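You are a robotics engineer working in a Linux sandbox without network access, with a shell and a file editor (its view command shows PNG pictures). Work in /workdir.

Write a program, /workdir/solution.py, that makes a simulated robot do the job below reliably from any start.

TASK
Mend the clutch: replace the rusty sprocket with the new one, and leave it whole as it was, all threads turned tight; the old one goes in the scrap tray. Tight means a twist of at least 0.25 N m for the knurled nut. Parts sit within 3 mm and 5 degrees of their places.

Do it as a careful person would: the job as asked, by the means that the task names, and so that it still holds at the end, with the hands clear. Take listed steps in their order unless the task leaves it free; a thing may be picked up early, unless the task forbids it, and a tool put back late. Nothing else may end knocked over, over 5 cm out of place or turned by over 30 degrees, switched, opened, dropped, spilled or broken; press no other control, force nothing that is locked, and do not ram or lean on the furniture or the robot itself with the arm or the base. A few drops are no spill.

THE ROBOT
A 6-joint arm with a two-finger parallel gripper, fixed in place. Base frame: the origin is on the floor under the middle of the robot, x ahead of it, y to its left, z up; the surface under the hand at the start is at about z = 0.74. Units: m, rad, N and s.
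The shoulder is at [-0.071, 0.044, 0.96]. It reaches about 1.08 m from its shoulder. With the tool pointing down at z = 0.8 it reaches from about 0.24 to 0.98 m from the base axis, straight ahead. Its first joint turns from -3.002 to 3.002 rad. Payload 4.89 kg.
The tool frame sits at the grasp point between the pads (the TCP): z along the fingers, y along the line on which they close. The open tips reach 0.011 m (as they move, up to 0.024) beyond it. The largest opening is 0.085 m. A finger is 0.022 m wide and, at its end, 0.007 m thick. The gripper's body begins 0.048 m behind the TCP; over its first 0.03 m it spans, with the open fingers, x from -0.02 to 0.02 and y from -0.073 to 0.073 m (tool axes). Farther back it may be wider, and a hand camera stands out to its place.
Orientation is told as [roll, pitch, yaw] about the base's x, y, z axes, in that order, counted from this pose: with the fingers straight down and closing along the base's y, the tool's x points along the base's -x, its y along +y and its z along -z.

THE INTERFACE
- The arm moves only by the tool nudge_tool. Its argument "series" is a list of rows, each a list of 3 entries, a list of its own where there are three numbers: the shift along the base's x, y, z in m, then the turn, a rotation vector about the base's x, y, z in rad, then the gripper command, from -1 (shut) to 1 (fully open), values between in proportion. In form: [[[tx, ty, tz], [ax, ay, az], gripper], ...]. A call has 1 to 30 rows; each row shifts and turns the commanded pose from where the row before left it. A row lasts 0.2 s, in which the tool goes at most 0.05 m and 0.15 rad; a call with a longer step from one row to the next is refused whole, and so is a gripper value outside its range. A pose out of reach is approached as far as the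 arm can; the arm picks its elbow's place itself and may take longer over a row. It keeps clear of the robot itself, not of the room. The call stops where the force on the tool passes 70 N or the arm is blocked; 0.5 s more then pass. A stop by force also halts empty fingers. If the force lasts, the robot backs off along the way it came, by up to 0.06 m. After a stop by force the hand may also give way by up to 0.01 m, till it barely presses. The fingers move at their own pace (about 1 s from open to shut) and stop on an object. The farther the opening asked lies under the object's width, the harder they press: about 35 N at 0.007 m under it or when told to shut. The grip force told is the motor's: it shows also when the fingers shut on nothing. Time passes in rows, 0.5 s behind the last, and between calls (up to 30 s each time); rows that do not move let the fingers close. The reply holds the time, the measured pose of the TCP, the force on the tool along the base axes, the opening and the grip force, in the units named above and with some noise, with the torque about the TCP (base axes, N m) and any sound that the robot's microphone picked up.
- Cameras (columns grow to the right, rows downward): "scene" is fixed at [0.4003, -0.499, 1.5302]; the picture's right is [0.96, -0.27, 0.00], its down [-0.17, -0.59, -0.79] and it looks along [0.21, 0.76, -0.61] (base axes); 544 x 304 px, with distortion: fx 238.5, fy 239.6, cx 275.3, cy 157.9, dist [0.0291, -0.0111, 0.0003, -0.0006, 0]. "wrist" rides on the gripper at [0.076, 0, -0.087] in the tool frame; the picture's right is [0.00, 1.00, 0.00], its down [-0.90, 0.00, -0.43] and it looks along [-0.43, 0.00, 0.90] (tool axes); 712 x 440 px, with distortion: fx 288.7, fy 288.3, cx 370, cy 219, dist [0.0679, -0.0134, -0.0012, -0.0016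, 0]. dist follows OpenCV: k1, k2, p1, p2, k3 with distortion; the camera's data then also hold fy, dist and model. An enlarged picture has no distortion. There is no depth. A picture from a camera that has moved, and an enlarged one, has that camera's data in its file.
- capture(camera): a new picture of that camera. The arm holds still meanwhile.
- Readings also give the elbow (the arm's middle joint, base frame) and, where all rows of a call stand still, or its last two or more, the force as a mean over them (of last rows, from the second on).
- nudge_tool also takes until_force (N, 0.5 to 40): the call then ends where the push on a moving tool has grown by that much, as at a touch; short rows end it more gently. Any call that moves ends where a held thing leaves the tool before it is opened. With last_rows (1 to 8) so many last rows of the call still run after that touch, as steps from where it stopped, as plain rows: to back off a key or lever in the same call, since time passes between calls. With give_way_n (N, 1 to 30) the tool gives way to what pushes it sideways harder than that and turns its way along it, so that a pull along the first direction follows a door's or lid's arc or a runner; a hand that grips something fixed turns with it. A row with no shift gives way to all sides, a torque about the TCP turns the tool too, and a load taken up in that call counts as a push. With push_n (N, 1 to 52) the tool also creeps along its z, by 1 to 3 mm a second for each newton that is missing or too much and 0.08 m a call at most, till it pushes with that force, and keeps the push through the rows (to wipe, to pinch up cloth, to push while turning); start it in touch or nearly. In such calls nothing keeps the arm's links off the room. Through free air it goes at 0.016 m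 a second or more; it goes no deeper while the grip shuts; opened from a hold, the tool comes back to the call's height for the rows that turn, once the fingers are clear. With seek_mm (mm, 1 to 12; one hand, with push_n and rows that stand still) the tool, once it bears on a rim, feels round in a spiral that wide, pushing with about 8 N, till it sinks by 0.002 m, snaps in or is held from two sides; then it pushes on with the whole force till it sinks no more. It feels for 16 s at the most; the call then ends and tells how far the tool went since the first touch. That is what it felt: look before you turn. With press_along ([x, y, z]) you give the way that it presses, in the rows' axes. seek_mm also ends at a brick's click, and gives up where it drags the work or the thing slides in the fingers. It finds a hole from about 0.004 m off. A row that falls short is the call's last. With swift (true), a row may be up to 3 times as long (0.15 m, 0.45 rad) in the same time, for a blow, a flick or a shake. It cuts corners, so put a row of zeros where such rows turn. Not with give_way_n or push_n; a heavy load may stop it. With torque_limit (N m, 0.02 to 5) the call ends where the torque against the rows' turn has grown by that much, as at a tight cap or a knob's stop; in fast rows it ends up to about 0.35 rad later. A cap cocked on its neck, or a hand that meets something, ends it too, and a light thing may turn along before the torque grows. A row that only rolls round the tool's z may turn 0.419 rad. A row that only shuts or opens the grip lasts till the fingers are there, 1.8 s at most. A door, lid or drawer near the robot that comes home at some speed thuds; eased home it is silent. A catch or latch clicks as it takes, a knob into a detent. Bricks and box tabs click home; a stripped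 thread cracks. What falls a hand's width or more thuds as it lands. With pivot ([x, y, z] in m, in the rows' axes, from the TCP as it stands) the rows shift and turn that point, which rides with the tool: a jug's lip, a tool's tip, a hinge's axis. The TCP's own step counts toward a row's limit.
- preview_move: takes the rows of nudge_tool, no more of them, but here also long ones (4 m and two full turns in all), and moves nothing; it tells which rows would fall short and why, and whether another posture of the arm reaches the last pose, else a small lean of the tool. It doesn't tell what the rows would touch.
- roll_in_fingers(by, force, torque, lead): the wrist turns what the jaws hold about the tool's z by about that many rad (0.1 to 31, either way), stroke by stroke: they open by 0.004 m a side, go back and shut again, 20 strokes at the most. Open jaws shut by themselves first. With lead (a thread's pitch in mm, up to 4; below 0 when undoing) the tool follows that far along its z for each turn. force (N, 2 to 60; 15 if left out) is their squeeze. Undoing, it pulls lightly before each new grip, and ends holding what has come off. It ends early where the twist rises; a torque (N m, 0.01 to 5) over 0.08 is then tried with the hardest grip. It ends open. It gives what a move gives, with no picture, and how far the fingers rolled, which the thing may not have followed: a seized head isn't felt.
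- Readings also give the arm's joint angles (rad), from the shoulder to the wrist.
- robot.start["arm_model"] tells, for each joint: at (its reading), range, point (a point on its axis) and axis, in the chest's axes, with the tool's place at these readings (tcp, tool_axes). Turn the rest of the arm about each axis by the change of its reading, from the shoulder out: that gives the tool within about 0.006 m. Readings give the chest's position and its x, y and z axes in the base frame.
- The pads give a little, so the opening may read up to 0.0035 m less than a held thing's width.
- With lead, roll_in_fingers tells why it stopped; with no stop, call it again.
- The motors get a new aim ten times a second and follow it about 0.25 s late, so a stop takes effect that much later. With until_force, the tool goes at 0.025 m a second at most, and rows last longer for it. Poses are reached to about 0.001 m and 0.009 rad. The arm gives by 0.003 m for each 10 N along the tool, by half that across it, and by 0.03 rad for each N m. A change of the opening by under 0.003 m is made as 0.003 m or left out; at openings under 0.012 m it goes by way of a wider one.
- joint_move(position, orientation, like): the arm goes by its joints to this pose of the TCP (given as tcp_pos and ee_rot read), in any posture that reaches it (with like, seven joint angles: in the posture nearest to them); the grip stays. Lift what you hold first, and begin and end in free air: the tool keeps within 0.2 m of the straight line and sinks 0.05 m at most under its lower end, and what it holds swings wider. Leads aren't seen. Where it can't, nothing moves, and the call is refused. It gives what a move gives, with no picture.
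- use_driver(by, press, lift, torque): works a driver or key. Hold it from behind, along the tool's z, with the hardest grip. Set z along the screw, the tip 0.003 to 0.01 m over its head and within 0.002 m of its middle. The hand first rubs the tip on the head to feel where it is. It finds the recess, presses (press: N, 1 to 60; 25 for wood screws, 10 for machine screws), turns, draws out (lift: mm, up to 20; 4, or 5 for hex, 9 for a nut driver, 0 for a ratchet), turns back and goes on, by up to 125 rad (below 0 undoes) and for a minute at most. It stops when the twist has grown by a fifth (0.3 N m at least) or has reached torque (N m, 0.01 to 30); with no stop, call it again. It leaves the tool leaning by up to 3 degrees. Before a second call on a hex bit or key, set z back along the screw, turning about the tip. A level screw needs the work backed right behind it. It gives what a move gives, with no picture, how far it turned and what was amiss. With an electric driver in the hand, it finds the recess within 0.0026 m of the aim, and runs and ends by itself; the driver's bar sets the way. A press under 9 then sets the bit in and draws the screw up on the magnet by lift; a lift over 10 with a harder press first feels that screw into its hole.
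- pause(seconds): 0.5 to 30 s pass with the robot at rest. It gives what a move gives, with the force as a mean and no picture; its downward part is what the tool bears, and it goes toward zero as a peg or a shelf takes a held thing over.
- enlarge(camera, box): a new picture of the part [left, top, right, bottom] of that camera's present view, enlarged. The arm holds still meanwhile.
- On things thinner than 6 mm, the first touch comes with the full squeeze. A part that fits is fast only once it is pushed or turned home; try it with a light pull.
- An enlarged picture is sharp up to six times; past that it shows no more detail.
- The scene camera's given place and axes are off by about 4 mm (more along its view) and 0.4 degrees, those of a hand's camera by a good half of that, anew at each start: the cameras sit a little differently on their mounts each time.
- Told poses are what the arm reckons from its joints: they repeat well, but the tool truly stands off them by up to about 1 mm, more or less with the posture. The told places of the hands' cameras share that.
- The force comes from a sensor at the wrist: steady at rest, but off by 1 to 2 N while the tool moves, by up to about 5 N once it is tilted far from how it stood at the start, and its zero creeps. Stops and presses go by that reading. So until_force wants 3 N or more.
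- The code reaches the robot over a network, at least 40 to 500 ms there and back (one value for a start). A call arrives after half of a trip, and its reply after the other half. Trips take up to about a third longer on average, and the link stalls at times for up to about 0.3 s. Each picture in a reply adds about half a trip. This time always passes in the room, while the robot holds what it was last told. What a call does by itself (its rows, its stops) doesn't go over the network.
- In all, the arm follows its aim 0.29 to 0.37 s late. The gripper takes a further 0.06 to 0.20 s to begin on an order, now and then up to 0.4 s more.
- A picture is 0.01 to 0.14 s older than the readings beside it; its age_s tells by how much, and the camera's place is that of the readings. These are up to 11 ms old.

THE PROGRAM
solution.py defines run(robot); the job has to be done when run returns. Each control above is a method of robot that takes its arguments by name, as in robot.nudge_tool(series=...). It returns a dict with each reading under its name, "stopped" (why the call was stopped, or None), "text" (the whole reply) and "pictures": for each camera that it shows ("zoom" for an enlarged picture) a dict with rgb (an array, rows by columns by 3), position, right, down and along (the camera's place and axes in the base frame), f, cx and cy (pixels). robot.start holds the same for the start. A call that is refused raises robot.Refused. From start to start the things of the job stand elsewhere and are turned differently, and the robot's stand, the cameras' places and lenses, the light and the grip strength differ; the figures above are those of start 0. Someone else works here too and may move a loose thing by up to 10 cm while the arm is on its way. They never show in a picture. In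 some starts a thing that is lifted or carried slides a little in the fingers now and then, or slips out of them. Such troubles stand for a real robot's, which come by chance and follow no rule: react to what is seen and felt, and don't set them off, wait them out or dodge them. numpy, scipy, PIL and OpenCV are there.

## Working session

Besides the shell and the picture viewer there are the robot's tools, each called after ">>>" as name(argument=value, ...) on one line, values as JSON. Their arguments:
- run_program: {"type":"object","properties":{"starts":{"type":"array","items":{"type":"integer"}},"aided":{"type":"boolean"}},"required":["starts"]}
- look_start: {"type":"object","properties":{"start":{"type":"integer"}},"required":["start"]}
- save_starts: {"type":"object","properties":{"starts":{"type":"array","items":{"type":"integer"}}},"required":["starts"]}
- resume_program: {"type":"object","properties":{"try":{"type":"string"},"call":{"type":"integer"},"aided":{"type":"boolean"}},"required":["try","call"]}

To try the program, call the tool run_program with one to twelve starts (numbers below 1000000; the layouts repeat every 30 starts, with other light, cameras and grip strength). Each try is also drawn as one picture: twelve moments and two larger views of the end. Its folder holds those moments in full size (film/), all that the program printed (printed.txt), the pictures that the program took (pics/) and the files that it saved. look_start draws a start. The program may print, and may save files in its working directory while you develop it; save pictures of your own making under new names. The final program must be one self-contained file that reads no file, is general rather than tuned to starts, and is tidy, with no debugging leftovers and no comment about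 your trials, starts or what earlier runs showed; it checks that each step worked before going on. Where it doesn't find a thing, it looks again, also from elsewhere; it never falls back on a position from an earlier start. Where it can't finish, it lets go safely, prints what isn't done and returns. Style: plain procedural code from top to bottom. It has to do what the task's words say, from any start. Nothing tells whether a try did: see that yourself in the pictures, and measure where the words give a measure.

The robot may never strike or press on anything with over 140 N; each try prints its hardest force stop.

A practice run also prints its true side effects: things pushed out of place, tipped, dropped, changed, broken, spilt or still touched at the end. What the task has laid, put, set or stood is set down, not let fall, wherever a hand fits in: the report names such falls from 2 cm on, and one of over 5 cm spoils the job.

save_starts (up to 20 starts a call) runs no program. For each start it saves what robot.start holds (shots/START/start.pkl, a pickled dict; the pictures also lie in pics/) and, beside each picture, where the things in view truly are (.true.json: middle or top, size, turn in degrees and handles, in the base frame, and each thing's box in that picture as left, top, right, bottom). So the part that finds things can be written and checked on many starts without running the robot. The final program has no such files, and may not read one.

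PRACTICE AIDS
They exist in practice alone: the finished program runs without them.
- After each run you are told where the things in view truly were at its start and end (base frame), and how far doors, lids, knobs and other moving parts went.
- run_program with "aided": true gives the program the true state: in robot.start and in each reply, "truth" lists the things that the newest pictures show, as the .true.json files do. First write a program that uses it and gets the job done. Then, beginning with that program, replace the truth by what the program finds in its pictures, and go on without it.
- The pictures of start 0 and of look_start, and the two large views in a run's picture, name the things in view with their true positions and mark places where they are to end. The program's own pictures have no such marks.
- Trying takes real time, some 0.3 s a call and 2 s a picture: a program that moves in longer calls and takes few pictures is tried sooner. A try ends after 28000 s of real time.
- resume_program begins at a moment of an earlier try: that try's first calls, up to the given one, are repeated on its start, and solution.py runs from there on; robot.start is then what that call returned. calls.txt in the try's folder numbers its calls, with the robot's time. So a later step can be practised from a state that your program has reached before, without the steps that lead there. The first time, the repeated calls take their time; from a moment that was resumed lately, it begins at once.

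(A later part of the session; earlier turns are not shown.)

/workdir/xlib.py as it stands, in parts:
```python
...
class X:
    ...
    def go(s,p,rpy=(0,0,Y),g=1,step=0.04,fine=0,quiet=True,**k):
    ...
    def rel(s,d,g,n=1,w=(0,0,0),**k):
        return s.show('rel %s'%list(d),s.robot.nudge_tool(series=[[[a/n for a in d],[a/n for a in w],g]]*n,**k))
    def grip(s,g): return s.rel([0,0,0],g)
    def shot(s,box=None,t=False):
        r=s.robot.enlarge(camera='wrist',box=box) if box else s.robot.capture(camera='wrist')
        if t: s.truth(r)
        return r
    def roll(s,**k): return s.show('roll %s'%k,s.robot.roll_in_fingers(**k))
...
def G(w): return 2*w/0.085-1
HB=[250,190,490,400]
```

>>> resume_program(try="runs/014_start0", call=332, aided=true)

```text
start 0: the program ran to its end; ended at 791 s after 183 calls; force stops 0; side effects: none; picture: runs/015_start0/film.png
truly, at the start (base frame, m): new sprocket middle [0.62, 0.57, 0.764], turned 0.0 degrees; pressure plate middle [0.43, 0.6, 0.794], turned 0.0 degrees; disc spring pack middle [0.43, 0.6, 0.806], turned 0.0 degrees; knurled nut middle [0.43, 0.6, 0.819], turned 0.0 degrees; rusty sprocket middle [0.43, 0.6, 0.785], turned 0.0 degrees; scrap tray top [0.276, 0.563, 0.744], turned 3.0 degrees; scrap tray middle [0.276, 0.563, 0.754], turned 3.0 degrees
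truly, at the end (base frame, m): new sprocket middle [0.43, 0.6, 0.785], turned 0.0 degrees; pressure plate middle [0.43, 0.6, 0.795], turned 0.0 degrees; disc spring pack middle [0.43, 0.599, 0.806], turned -2.0 degrees; knurled nut middle [0.43, 0.6, 0.819], turned 131.0 degrees; rusty sprocket middle [0.276, 0.563, 0.748], turned 0.0 degrees; scrap tray top [0.276, 0.563, 0.744], turned 3.0 degrees; scrap tray middle [0.276, 0.563, 0.754], turned 3.0 degrees; leaflet middle [0.335, 0.904, 0.873], turned 3.0 degrees
start | [0.4299, 0.6002, 0.837] [-0.002, 0.0, -0.703] F [0.7, -0.6, 1.3] T [-0.23, 0.4, 0.25] w 0.0416 33.7  ['2.14 times; it has an f, cx and cy of its own']
rel [0, 0, 0] | [0.4297, 0.6003, 0.8375] [0.0, 0.0, -0.712] F [0.91, -0.52, -0.03] T [0.06, 0.09, 0.03] w 0.0536 0.1  
open yaw -0.712 Tz [0.03 0.02 0.03 0.02 0.02] 0.02 nut 133.0 []
rel [0, 0, 0] | [0.4297, 0.6003, 0.8376] [-0.002, 0.0, -0.712] F [0.94, -0.49, 0.27] T [0.28, -0.14, 0.08] w 0.0416 34.4  
shut yaw -0.711 Tz [0.11 0.08 0.01 0.13 0.1 ] 0.09 nut 133.0 []
cw yaw -0.742 Tz [0.31 0.22 0.22 0.17 0.18] 0.22 nut 132.0 []
cw yaw -0.784 Tz [0.4  0.29 0.29 0.27 0.25] 0.3 nut 130.0 []
cw yaw -0.822 Tz [0.25 0.19 0.12 0.16 0.16] 0.18 nut 130.0 []
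cw yaw -0.862 Tz [0.41 0.13 0.2  0.07 0.15] 0.19 nut 130.0 []
cw yaw -0.904 Tz [0.19 0.1  0.05 0.02 0.02] 0.08 nut 130.0 []
cw yaw -0.944 Tz [ 0.21  0.12  0.   -0.02  0.03] 0.07 nut 130.0 []
cw yaw -0.986 Tz [ 0.17  0.12 -0.08  0.01  0.01] 0.05 nut 130.0 []
cw yaw -1.025 Tz [0.38 0.13 0.19 0.16 0.14] 0.2 nut 130.0 []
cw yaw -1.061 Tz [0.2  0.16 0.13 0.13 0.13] 0.15 nut 129.0 []
cw yaw -1.101 Tz [0.52 0.39 0.32 0.26 0.16] 0.33 nut 129.0 []
cw yaw -1.14 Tz [0.38 0.24 0.36 0.25 0.23] 0.29 nut 129.0 []
cw yaw -1.185 Tz [0.41 0.13 0.17 0.09 0.04] 0.17 nut 129.0 []
rel [0, 0, 0] | [0.4298, 0.6008, 0.8375] [0.0, -0.004, -1.187] F [0.98, -0.33, -0.2] T [0.01, 0.12, 0.03] w 0.0541 0.1  
open yaw -1.187 Tz [0.02 0.03 0.03 0.03 0.03] 0.03 nut 129.0 []
rel [0, 0, 0] | [0.4298, 0.6007, 0.8375] [0.0, -0.004, -1.185] F [0.89, -0.31, 0.33] T [0.12, 0.06, -0.04] w 0.0421 33.8  
shut yaw -1.185 Tz [-0.03  0.02  0.1   0.02  0.02] 0.03 nut 129.0 []
ccw yaw -1.147 Tz [-0.2  -0.02 -0.05  0.01  0.13] -0.03 nut 129.0 []
ccw yaw -1.105 Tz [-0.01  0.03  0.18  0.08  0.13] 0.08 nut 129.0 []
ccw yaw -1.063 Tz [-0.01  0.08  0.01  0.03  0.12] 0.05 nut 129.0 []
ccw yaw -1.026 Tz [-0.2  -0.06 -0.06 -0.03  0.01] -0.07 nut 129.0 []
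ccw yaw -0.991 Tz [-0.32 -0.18 -0.13 -0.15 -0.06] -0.17 nut 129.0 []
ccw yaw -0.953 Tz [-0.31 -0.24 -0.23 -0.18 -0.18] -0.23 nut 130.0 []
ccw yaw -0.913 Tz [-0.29 -0.2  -0.22 -0.15 -0.1 ] -0.19 nut 131.0 []
ccw yaw -0.871 Tz [-0.14 -0.16 -0.11 -0.02 -0.04] -0.09 nut 131.0 []
ccw yaw -0.829 Tz [-0.16 -0.07 -0.03  0.01  0.02] -0.05 nut 131.0 []
ccw yaw -0.789 Tz [-0.13 -0.01  0.04  0.02  0.07] -0.0 nut 131.0 []
rel [0, 0, 0] | [0.4304, 0.5999, 0.8374] [-0.002, -0.005, -0.789] F [1.44, -0.27, 0.01] T [0.0, 0.18, 0.0] w 0.0541 0.0
```

```bash
cd /workdir; cat > exp.py <<'E'
def run(robot):
    x=X(robot)
    def nut():
        t=[t for t in x.shot(HB)['truth'] if t['name']=='knurled nut'][0]; print('   nut',t['yaw'],t['centre'])
    x.grip(G(0.054)); nut()
    for tq in (0.3,0.4,0.4,0.5,0.6,0.8,1.0,1.3):
        r=x.roll(by=1.0,torque=tq,lead=1.5,force=30); nut()
        print('    ',r['stopped'], r['clock'])
    x.grip(-1)
    for k in range(3):
        x.rel([0,0,0],-1,n=3,w=(0,0,0.15)); nut()
    x.grip(G(0.054))
E
cat xlib.py exp.py > solution.py
```

```text
(no output)
```

>>> resume_program(try="runs/014_start0", call=332, aided=true)

```text
start 0: the program ran to its end; ended at 720 s after 26 calls; force stops 0; side effects: none; picture: runs/016_start0/film.png
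truly, at the start (base frame, m): new sprocket middle [0.62, 0.57, 0.764], turned 0.0 degrees; pressure plate middle [0.43, 0.6, 0.794], turned 0.0 degrees; disc spring pack middle [0.43, 0.6, 0.806], turned 0.0 degrees; knurled nut middle [0.43, 0.6, 0.819], turned 0.0 degrees; rusty sprocket middle [0.43, 0.6, 0.785], turned 0.0 degrees; scrap tray top [0.276, 0.563, 0.744], turned 3.0 degrees; scrap tray middle [0.276, 0.563, 0.754], turned 3.0 degrees
truly, at the end (base frame, m): new sprocket middle [0.43, 0.6, 0.785], turned 0.0 degrees; pressure plate middle [0.43, 0.6, 0.795], turned 0.0 degrees; disc spring pack middle [0.43, 0.599, 0.806], turned -2.0 degrees; knurled nut middle [0.43, 0.6, 0.819], turned 152.0 degrees; rusty sprocket middle [0.276, 0.563, 0.748], turned 0.0 degrees; scrap tray top [0.276, 0.563, 0.744], turned 3.0 degrees; scrap tray middle [0.276, 0.563, 0.754], turned 3.0 degrees; leaflet middle [0.335, 0.904, 0.873], turned 3.0 degrees
ll {'by': 1.0, 'torque': 0.4, 'lead': 1.5, 'force': 30} | [0.4298, 0.6002, 0.8378] [-0.002, 0.0, -0.779] F [0.29, 0.06, -0.16] T [-0.02, 0.02, 0.02] w 0.0619 0.1 the twist at the wrist rose to the torque asked for ['fingers rolled: 0.0', 'strokes: 2']
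   nut 129.0 [0.43, 0.6, 0.819]
     the twist at the wrist rose to the torque asked for 632.4
roll {'by': 1.0, 'torque': 0.5, 'lead': 1.5, 'force': 30} | [0.4298, 0.6006, 0.8379] [0.0, 0.0, -1.082] F [0.72, -0.35, 0.03] T [0.02, 0.06, 0.02] w 0.0619 0.0 the twist at the wrist rose to the torque asked for ['fingers rolled: 0.227', 'strokes: 2']
   nut 129.0 [0.43, 0.6, 0.819]
     the twist at the wrist rose to the torque asked for 647.5
roll {'by': 1.0, 'torque': 0.6, 'lead': 1.5, 'force': 30} | [0.4296, 0.6005, 0.8381] [-0.002, 0.002, -0.792] F [0.91, 0.26, -0.19] T [-0.08, 0.07, 0.04] w 0.0619 0.2 the twist at the wrist rose to the torque asked for ['fingers rolled: 0.401', 'strokes: 2']
   nut 129.0 [0.43, 0.6, 0.819]
     the twist at the wrist rose to the torque asked for 670.4
roll {'by': 1.0, 'torque': 0.8, 'lead': 1.5, 'force': 30} | [0.4301, 0.6005, 0.8382] [-0.002, -0.002, -1.791] F [1.15, -0.13, -0.24] T [0.01, 0.09, 0.04] w 0.0619 0.2  ['fingers rolled: 0.995', 'strokes: 1']
   nut 129.0 [0.43, 0.6, 0.819]
     None 679.0
roll {'by': 1.0, 'torque': 1.0, 'lead': 1.5, 'force': 30} | [0.43, 0.6008, 0.8382] [0.0, -0.001, -1.723] F [1.02, 0.26, 0.27] T [-0.03, 0.14, 0.03] w 0.0629 0.1  ['fingers rolled: 0.995', 'strokes: 1']
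   nut 129.0 [0.43, 0.6, 0.819]
     None 695.0
roll {'by': 1.0, 'torque': 1.3, 'lead': 1.5, 'force': 30} | [0.43, 0.6009, 0.8383] [0.0, -0.003, -1.66] F [0.82, -0.06, 0.26] T [0.02, 0.06, 0.0] w 0.0629 0.0  ['fingers rolled: 0.995', 'strokes: 1']
   nut 129.0 [0.43, 0.6, 0.819]
     None 710.9
rel [0, 0, 0] | [0.43, 0.6008, 0.8384] [0.0, -0.003, -1.66] F [0.79, -0.05, 0.71] T [-0.02, -0.12, 0.18] w 0.0416 34.7  
rel [0, 0, 0] | [0.4299, 0.6008, 0.8384] [0.0, -0.003, -1.517] F [1.7, 0.4, -0.6] T [0.16, 0.08, -0.28] w 0.0416 33.4  
   nut 135.0 [0.43, 0.6, 0.819]
rel [0, 0, 0] | [0.4298, 0.6008, 0.8384] [0.0, -0.004, -1.36] F [0.2, -0.6, 1.0] T [-0.04, 0.15, -0.02] w 0.0416 33.8  
   nut 143.0 [0.43, 0.6, 0.819]
rel [0, 0, 0] | [0.4297, 0.6008, 0.8384] [0.0, -0.004, -1.206] F [-2.8, -0.7, 1.2] T [0.01, 0.02, -0.05] w 0.0416 33.6  
   nut 152.0 [0.43, 0.6, 0.819]
rel [0, 0, 0] | [0.4309, 0.6004, 0.8385] [0.0, -0.002, -1.206] F [0.16, 0.48, 0.05] T [-0.07, 0.12, 0.02] w 0.0536 0.0
```

```bash
cd /workdir; cat $(ls -d runs/* | tail -1)/printed.txt | cut -c1-330 | head -12
```

```text
rel [0, 0, 0] | [0.4298, 0.6002, 0.8375] [0.0, 0.0, -0.712] F [0.91, -0.52, -0.03] T [0.06, 0.09, 0.03] w 0.0536 0.1  
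   nut 133.0 [0.43, 0.6, 0.819]
roll {'by': 1.0, 'torque': 0.3, 'lead': 1.5, 'force': 30} | [0.4299, 0.6002, 0.8376] [-0.001, 0.0, -0.736] F [0.21, -0.81, -0.76] T [0.12, 0.0, -0.01] w 0.0619 0.1 the twist at the wrist rose to the torque asked for ['fingers rolled: 0.0', 'strokes: 2']
   nut 130.0 [0.43, 0.6, 0.819]
     the twist at the wrist rose to the torque asked for 604.8
roll {'by': 1.0, 'torque': 0.4, 'lead': 1.5, 'force': 30} | [0.4299, 0.6002, 0.8377] [0.0, 0.0, -0.772] F [0.91, 0.24, -0.42] T [-0.04, 0.16, 0.01] w 0.0619 0.0 the twist at the wrist rose to the torque asked for ['fingers rolled: 0.0', 'strokes: 2']
   nut 129.0 [0.43, 0.6, 0.819]
     the twist at the wrist rose to the torque asked for 618.6
roll {'by': 1.0, 'torque': 0.4, 'lead': 1.5, 'force': 30} | [0.4298, 0.6002, 0.8378] [-0.002, 0.0, -0.779] F [0.29, 0.06, -0.16] T [-0.02, 0.02, 0.02] w 0.0619 0.1 the twist at the wrist rose to the torque asked for ['fingers rolled: 0.0', 'strokes: 2']
   nut 129.0 [0.43, 0.6, 0.819]
     the twist at the wrist rose to the torque asked for 632.4
roll {'by': 1.0, 'torque': 0.5, 'lead': 1.5, 'force': 30} | [0.4298, 0.6006, 0.8379] [0.0, 0.0, -1.082] F [0.72, -0.35, 0.03] T [0.02, 0.06, 0.02] w 0.0619 0.0 the twist at the wrist rose to the torque asked for ['fingers rolled: 0.227', 'strokes: 2']
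```

```bash
cd /workdir
cat > exp.py <<'E'
def proj(pic,P):
    d=np.array(P)-pic['position']; z=d@pic['along']
    return pic['cx']+pic['f']*(d@pic['right'])/z, pic['cy']+pic['f']*(d@pic['down'])/z, pic['f']/z
def run(robot):
    x=X(robot)
    t=[t for t in robot.start['truth'] if t['name']=='knurled nut'][0]
    c=np.array(t['centre']); psi=np.radians(t['yaw'])+Y
    def zoom(P,half):
        p=x.shot()['pictures']['wrist']; u,v,s=proj(p,P); h=half*s
        H,W=p['rgb'].shape[:2]
        x.shot([int(max(0,u-h)),int(max(0,v-h)),int(min(W,u+h)),int(min(H,v+h))])
    p=np.array(x.r['tcp_pos']); p[2]=1.15
    j1=x.r['joint angles'][0]
    for a in (-Y,0,Y):
        x.go(p,(0,0,j1+a)); x.shot()
    f=np.array([np.cos(psi),np.sin(psi),0])
    x.go(c-0.10*f+[0,0,1.1-c[2]],(0,0,psi)); x.shot()
    x.go(c-0.05*f+[0,0,0.98-c[2]],(0,0,psi)); x.shot()
    x.go(c+0.06*f+[0,0,0.87-c[2]],(0,0,psi)); zoom(c-[0,0,0.04],0.06)
    for a in (0,-Y,-2*Y,-3*Y+0.7):
        x.go(c+[0,0,0.86-c[2]],(0,0,psi+a)); zoom(c-[0,0,0.04],0.06)
    x.go(c+[0,0,0.86-c[2]],(0,0,psi-Y))
    x.go(c+[0,0,0.86-c[2]],(0,0,psi),g=G(0.024))
    x.rel([0,0,-0.02],G(0.024),n=20,until_force=4)
    x.go(c+[0,0,0.89-c[2]],(0,0,psi),g=G(0.024))
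    n=[t for t in robot.start['truth'] if t['name']=='new sprocket'][0]['centre']
    x.go([n[0],n[1],0.89],(0,0,psi),quiet=False); zoom(n,0.04)
    x.go([n[0],n[1],0.82],(0,0,psi),quiet=False); zoom(n,0.04)
E
cat xlib.py exp.py > solution.py
```

```text
(no output)
```

>>> run_program(starts=[0,1,6,15], aided=true)

```text
start 0: the program ran to its end; ended at 45 s after 35 calls; force stops 0; side effects: none; picture: runs/017_start0/film.png
truly, at the start (base frame, m): new sprocket middle [0.62, 0.57, 0.764], turned 0.0 degrees; pressure plate middle [0.43, 0.6, 0.794], turned 0.0 degrees; disc spring pack middle [0.43, 0.6, 0.806], turned 0.0 degrees; knurled nut middle [0.43, 0.6, 0.819], turned 0.0 degrees; rusty sprocket middle [0.43, 0.6, 0.785], turned 0.0 degrees; scrap tray top [0.276, 0.563, 0.744], turned 3.0 degrees; scrap tray middle [0.276, 0.563, 0.754], turned 3.0 degrees
truly, at the end (base frame, m): new sprocket middle [0.62, 0.57, 0.764], turned 0.0 degrees; pressure plate middle [0.43, 0.6, 0.794], turned 0.0 degrees; disc spring pack middle [0.43, 0.6, 0.806], turned 0.0 degrees; knurled nut middle [0.43, 0.6, 0.819], turned 0.0 degrees; rusty sprocket middle [0.43, 0.6, 0.785], turned 0.0 degrees; scrap tray top [0.276, 0.563, 0.744], turned 3.0 degrees; scrap tray middle [0.276, 0.563, 0.754], turned 3.0 degrees; leaflet middle [0.335, 0.904, 0.873], turned 3.0 degrees
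rel [0, 0, -0.02] | [0.4298, 0.601, 0.8501] [0.0, 0.0, 1.567] F [0.1, -0.4, 0.0] T [0.08, 0.02, 0.0] w 0.0239 0.0 stopped in row 14: the force on the tool changed by as much as was asked; the commanded pose now lies on the r 
go [0.62, 0.57, 0.89] | [0.6205, 0.5695, 0.8902] [0.002, 0.0, 1.574] F [0.2, -0.2, 0.5] T [0.01, 0.04, -0.02] w 0.0853 0.1  
go [0.62, 0.57, 0.82] | [0.6192, 0.5704, 0.8195] [0.0, 0.0, 1.572] F [-0.1, 0.1, -0.2] T [-0.02, -0.03, 0.01] w 0.0853 0.0

start 1: the program ran to its end; ended at 41 s after 35 calls; force stops 0; side effects: none; picture: runs/017_start1/film.png
truly, at the start (base frame, m): new sprocket middle [0.77, 0.57, 0.764], turned 0.0 degrees; pressure plate middle [0.58, 0.6, 0.794], turned 0.0 degrees; disc spring pack middle [0.58, 0.6, 0.806], turned 0.0 degrees; knurled nut middle [0.58, 0.6, 0.819], turned 0.0 degrees; rusty sprocket middle [0.58, 0.6, 0.785], turned 0.0 degrees; scrap tray top [0.43, 0.462, 0.744], turned 36.0 degrees; scrap tray middle [0.43, 0.462, 0.754], turned 36.0 degrees
truly, at the end (base frame, m): new sprocket middle [0.77, 0.57, 0.764], turned 0.0 degrees; pressure plate middle [0.58, 0.6, 0.794], turned 0.0 degrees; disc spring pack middle [0.58, 0.6, 0.806], turned 0.0 degrees; knurled nut middle [0.58, 0.6, 0.819], turned 0.0 degrees; rusty sprocket middle [0.58, 0.6, 0.785], turned 0.0 degrees; scrap tray top [0.43, 0.462, 0.744], turned 36.0 degrees; leaflet middle [0.503, 0.782, 0.873], turned -5.0 degrees; scrap tray middle [0.43, 0.462, 0.754], turned 36.0 degrees
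rel [0, 0, -0.02] | [0.5811, 0.6006, 0.8502] [-0.002, 0.0, 1.564] F [-0.1, 0.2, 0.5] T [-0.05, 0.01, 0.0] w 0.0236 0.6 stopped in row 14: the force on the tool changed by as much as was asked; the commanded pose now lies on the r 
go [0.77, 0.57, 0.89] | [0.7688, 0.5694, 0.8891] [0.003, -0.007, 1.573] F [-0.1, 0.6, -0.2] T [-0.1, 0.0, -0.01] w 0.0852 0.0  
go [0.77, 0.57, 0.82] | [0.7719, 0.5715, 0.8211] [0.004, 0.007, 1.572] F [-0.4, 1.0, 0.3] T [-0.13, -0.06, 0.0] w 0.0852 0.0

start 6: the program ran to its end; ended at 60 s after 35 calls; force stops 0; side effects: none; picture: runs/017_start6/film.png
truly, at the start (base frame, m): new sprocket middle [0.57, -0.67, 0.764], turned -90.0 degrees; pressure plate middle [0.6, -0.48, 0.794], turned -90.0 degrees; disc spring pack middle [0.6, -0.48, 0.806], turned -90.0 degrees; knurled nut middle [0.6, -0.48, 0.819], turned -90.0 degrees; rusty sprocket middle [0.6, -0.48, 0.785], turned -90.0 degrees; scrap tray top [0.547, -0.251, 0.744], turned -111.0 degrees; scrap tray middle [0.547, -0.251, 0.754], turned -111.0 degrees
truly, at the end (base frame, m): new sprocket middle [0.57, -0.67, 0.764], turned -90.0 degrees; pressure plate middle [0.6, -0.48, 0.794], turned -90.0 degrees; disc spring pack middle [0.6, -0.48, 0.806], turned -90.0 degrees; knurled nut middle [0.6, -0.48, 0.819], turned -90.0 degrees; rusty sprocket middle [0.6, -0.48, 0.785], turned -90.0 degrees; scrap tray top [0.547, -0.251, 0.744], turned -111.0 degrees; leaflet middle [0.757, -0.54, 0.873], turned -86.0 degrees; scrap tray middle [0.547, -0.251, 0.754], turned -111.0 degrees
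rel [0, 0, -0.02] | [0.6011, -0.4803, 0.8495] [0.0, -0.002, 0.0] F [0.2, -0.7, 1.1] T [0.11, -0.04, 0.02] w 0.0239 0.2 stopped in row 15: the force on the tool changed by as much as was asked; the commanded pose now lies on the r 
go [0.57, -0.67, 0.89] | [0.5699, -0.6695, 0.8895] [-0.002, 0.003, 0.0] F [0.1, -0.1, 0.3] T [0.01, -0.02, 0.0] w 0.0849 0.0  
go [0.57, -0.67, 0.82] | [0.5703, -0.6705, 0.8205] [0.002, -0.002, 0.0] F [0.1, -0.4, 0.3] T [0.06, -0.01, 0.0] w 0.0849 0.1

start 15: the program ran to its end; ended at 61 s after 35 calls; force stops 0; side effects: none; picture: runs/017_start15/film.png
truly, at the start (base frame, m): new sprocket middle [0.071, -0.877, 0.764], turned -135.0 degrees; pressure plate middle [0.226, -0.764, 0.794], turned -135.0 degrees; disc spring pack middle [0.226, -0.764, 0.806], turned -135.0 degrees; knurled nut middle [0.226, -0.764, 0.819], turned -135.0 degrees; rusty sprocket middle [0.226, -0.764, 0.785], turned -135.0 degrees; scrap tray top [0.29, -0.505, 0.744], turned -140.0 degrees; scrap tray middle [0.29, -0.505, 0.754], turned -140.0 degrees
truly, at the end (base frame, m): new sprocket middle [0.071, -0.877, 0.764], turned -135.0 degrees; pressure plate middle [0.226, -0.764, 0.794], turned -135.0 degrees; disc spring pack middle [0.226, -0.764, 0.806], turned -135.0 degrees; knurled nut middle [0.226, -0.764, 0.819], turned -135.0 degrees; rusty sprocket middle [0.226, -0.764, 0.785], turned -135.0 degrees; scrap tray top [0.29, -0.505, 0.744], turned -140.0 degrees; scrap tray middle [0.29, -0.505, 0.754], turned -140.0 degrees; leaflet middle [0.52, -0.88, 0.873], turned -154.0 degrees
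rel [0, 0, -0.02] | [0.225, -0.764, 0.8501] [0.003, 0.002, -0.785] F [0.1, -0.1, 1.1] T [0.03, 0.01, 0.02] w 0.0239 0.1 stopped in row 12: the force on the tool changed by as much as was asked; the commanded pose now lies on the r 
go [0.071, -0.877, 0.89] | [0.0707, -0.8773, 0.8902] [0.004, 0.0, -0.784] F [-0.3, -0.6, 0.3] T [0.1, -0.04, 0.0] w 0.0853 0.1  
go [0.071, -0.877, 0.82] | [0.0706, -0.8775, 0.8195] [0.0, 0.0, -0.784] F [0.1, -0.1, 0.9] T [0.02, 0.02, 0.0] w 0.0853 0.2
```

```bash
cd /workdir && cat xlib.py && cat exp.py && ls runs && ls runs/017_start0/pics | head -80
```

```text
import numpy as np, pickle
from scipy.spatial.transform import Rotation as Rot
Y=np.pi/2
class X:
    def __init__(s,robot):
        s.robot=robot; s.r=robot.start
        if 'tcp_pos' not in s.r: s.r=robot.pause(seconds=0.5)
    def show(s,tag,r):
        if 'tcp_pos' in r: s.r=r
        extra=[l[:150] for l in r['text'].split('\n') if not l.startswith(('chest','elbow','joint','clock','tcp','ee_','ft_','mean f','torque','width','gripper_f','stopped'))]
        print(tag,'|',r['tcp_pos'],r['ee_rot'],'F',r.get('mean force',r['ft_force']),'T',r['torque'],'w',r['width'],r['gripper_force'],(r['stopped'] or '')[:110],extra or '')
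        return r
    def truth(s,r):
        print('   T',[(t['name'][:6],t.get('centre'),t['yaw'],t.get('tilt')) for t in r.get('truth',[]) if t['name'] not in('scrap tray','leaflet')])
    def go(s,p,rpy=(0,0,Y),g=1,step=0.04,fine=0,quiet=True,**k):
        for it in range(fine+1):
            r=s.r
            p0=np.array(r['tcp_pos']); R0=Rot.from_euler('xyz',r['ee_rot']); R1=Rot.from_euler('xyz',rpy)
            d=np.array(p)-p0; w=(R1*R0.inv()).as_rotvec()
            n=int(max(np.linalg.norm(d)/step,np.linalg.norm(w)/0.12))+1
            for i in range(0,n,30):
                r=s.robot.nudge_tool(series=[[list(d/n),list(w/n),g]]*min(30,n-i),**k)
            s.r=r
            if not quiet or r['stopped']: s.show('go %s'%list(p),r)
        return r
    def rel(s,d,g,n=1,w=(0,0,0),**k):
        return s.show('rel %s'%list(d),s.robot.nudge_tool(series=[[[a/n for a in d],[a/n for a in w],g]]*n,**k))
    def grip(s,g): return s.rel([0,0,0],g)
    def shot(s,box=None,t=False):
        r=s.robot.enlarge(camera='wrist',box=box) if box else s.robot.capture(camera='wrist')
        if t: s.truth(r)
        return r
    def roll(s,**k): return s.show('roll %s'%k,s.robot.roll_in_fingers(**k))
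    def wait(s): return s.show('p',s.robot.pause(seconds=0.5))
def G(w): return 2*w/0.085-1
HB=[250,190,490,400]
def proj(pic,P):
    d=np.array(P)-pic['position']; z=d@pic['along']
    return pic['cx']+pic['f']*(d@pic['right'])/z, pic['cy']+pic['f']*(d@pic['down'])/z, pic['f']/z
def run(robot):
    x=X(robot)
    t=[t for t in robot.start['truth'] if t['name']=='knurled nut'][0]
    c=np.array(t['centre']); psi=np.radians(t['yaw'])+Y
    def zoom(P,half):
        p=x.shot()['pictures']['wrist']; u,v,s=proj(p,P); h=half*s
        H,W=p['rgb'].shape[:2]
        x.shot([int(max(0,u-h)),int(max(0,v-h)),int(min(W,u+h)),int(min(H,v+h))])
    p=np.array(x.r['tcp_pos']); p[2]=1.15
    j1=x.r['joint angles'][0]
    for a in (-Y,0,Y):
        x.go(p,(0,0,j1+a)); x.shot()
    f=np.array([np.cos(psi),np.sin(psi),0])
    x.go(c-0.10*f+[0,0,1.1-c[2]],(0,0,psi)); x.shot()
    x.go(c-0.05*f+[0,0,0.98-c[2]],(0,0,psi)); x.shot()
    x.go(c+0.06*f+[0,0,0.87-c[2]],(0,0,psi)); zoom(c-[0,0,0.04],0.06)
    for a in (0,-Y,-2*Y,-3*Y+0.7):
        x.go(c+[0,0,0.86-c[2]],(0,0,psi+a)); zoom(c-[0,0,0.04],0.06)
    x.go(c+[0,0,0.86-c[2]],(0,0,psi-Y))
    x.go(c+[0,0,0.86-c[2]],(0,0,psi),g=G(0.024))
    x.rel([0,0,-0.02],G(0.024),n=20,until_force=4)
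    x.go(c+[0,0,0.89-c[2]],(0,0,psi),g=G(0.024))
    n=[t for t in robot.start['truth'] if t['name']=='new sprocket'][0]['centre']
    x.go([n[0],n[1],0.89],(0,0,psi),quiet=False); zoom(n,0.04)
    x.go([n[0],n[1],0.82],(0,0,psi),quiet=False); zoom(n,0.04)
002_start0
003_start0
004_start0
005_start0
006_start0
007_start0
008_start0
009_start0
010_start0
011_start0
012_start0
013_start0
014_start0
015_start0
016_start0
017_start0
017_start1
017_start15
017_start6
000_scene.json
000_scene.png
000_wrist.json
000_wrist.png
002_wrist.json
002_wrist.png
005_wrist.json
005_wrist.png
007_wrist.json
007_wrist.png
010_wrist.json
010_wrist.png
012_wrist.json
012_wrist.png
014_wrist.json
014_wrist.png
015_zoom.json
015_zoom.png
018_wrist.json
018_wrist.png
019_zoom.json
019_zoom.png
021_wrist.json
021_wrist.png
022_zoom.json
022_zoom.png
025_wrist.json
025_wrist.png
026_zoom.json
026_zoom.png
028_wrist.json
028_wrist.png
029_zoom.json
029_zoom.png
037_wrist.json
037_wrist.png
038_zoom.json
038_zoom.png
040_wrist.json
040_wrist.png
041_zoom.json
041_zoom.png
```

```bash
cd /workdir && cat mont.py && R=runs/017_start1/pics && python3 mont.py pics/m1.png 3 $R/000_scene.png $R/000_wrist.png $R/002_wrist.png $R/005_wrist.png $R/007_wrist.png $R/010_wrist.png $R/012_wrist.png $R/014_wrist.png $R/015_zoom.png; ls $R
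```

```text
import sys, cv2, numpy as np, os
out=sys.argv[1]; cols=int(sys.argv[2]); fs=sys.argv[3:]
ims=[]
for f in fs:
    im=cv2.imread(f); 
    s=min(712/im.shape[1],450/im.shape[0]); im=cv2.resize(im,None,fx=s,fy=s)
    c=np.zeros((450,712,3),np.uint8); c[:im.shape[0],:im.shape[1]]=im[:450,:712]
    cv2.putText(c,'/'.join(f.split('/')[-3::2]),(5,18),0,0.6,(0,255,255),1); ims.append(c)
while len(ims)%cols: ims.append(np.zeros((450,712,3),np.uint8))
cv2.imwrite(out,np.vstack([np.hstack(ims[i:i+cols]) for i in range(0,len(ims),cols)]))
000_scene.json
000_scene.png
000_wrist.json
000_wrist.png
002_wrist.json
002_wrist.png
005_wrist.json
005_wrist.png
007_wrist.json
007_wrist.png
010_wrist.json
010_wrist.png
012_wrist.json
012_wrist.png
014_wrist.json
014_wrist.png
015_zoom.json
015_zoom.png
017_wrist.json
017_wrist.png
018_zoom.json
018_zoom.png
021_wrist.json
021_wrist.png
022_zoom.json
022_zoom.png
024_wrist.json
024_wrist.png
025_zoom.json
025_zoom.png
028_wrist.json
028_wrist.png
029_zoom.json
029_zoom.png
037_wrist.json
037_wrist.png
038_zoom.json
038_zoom.png
040_wrist.json
040_wrist.png
041_zoom.json
041_zoom.png
```

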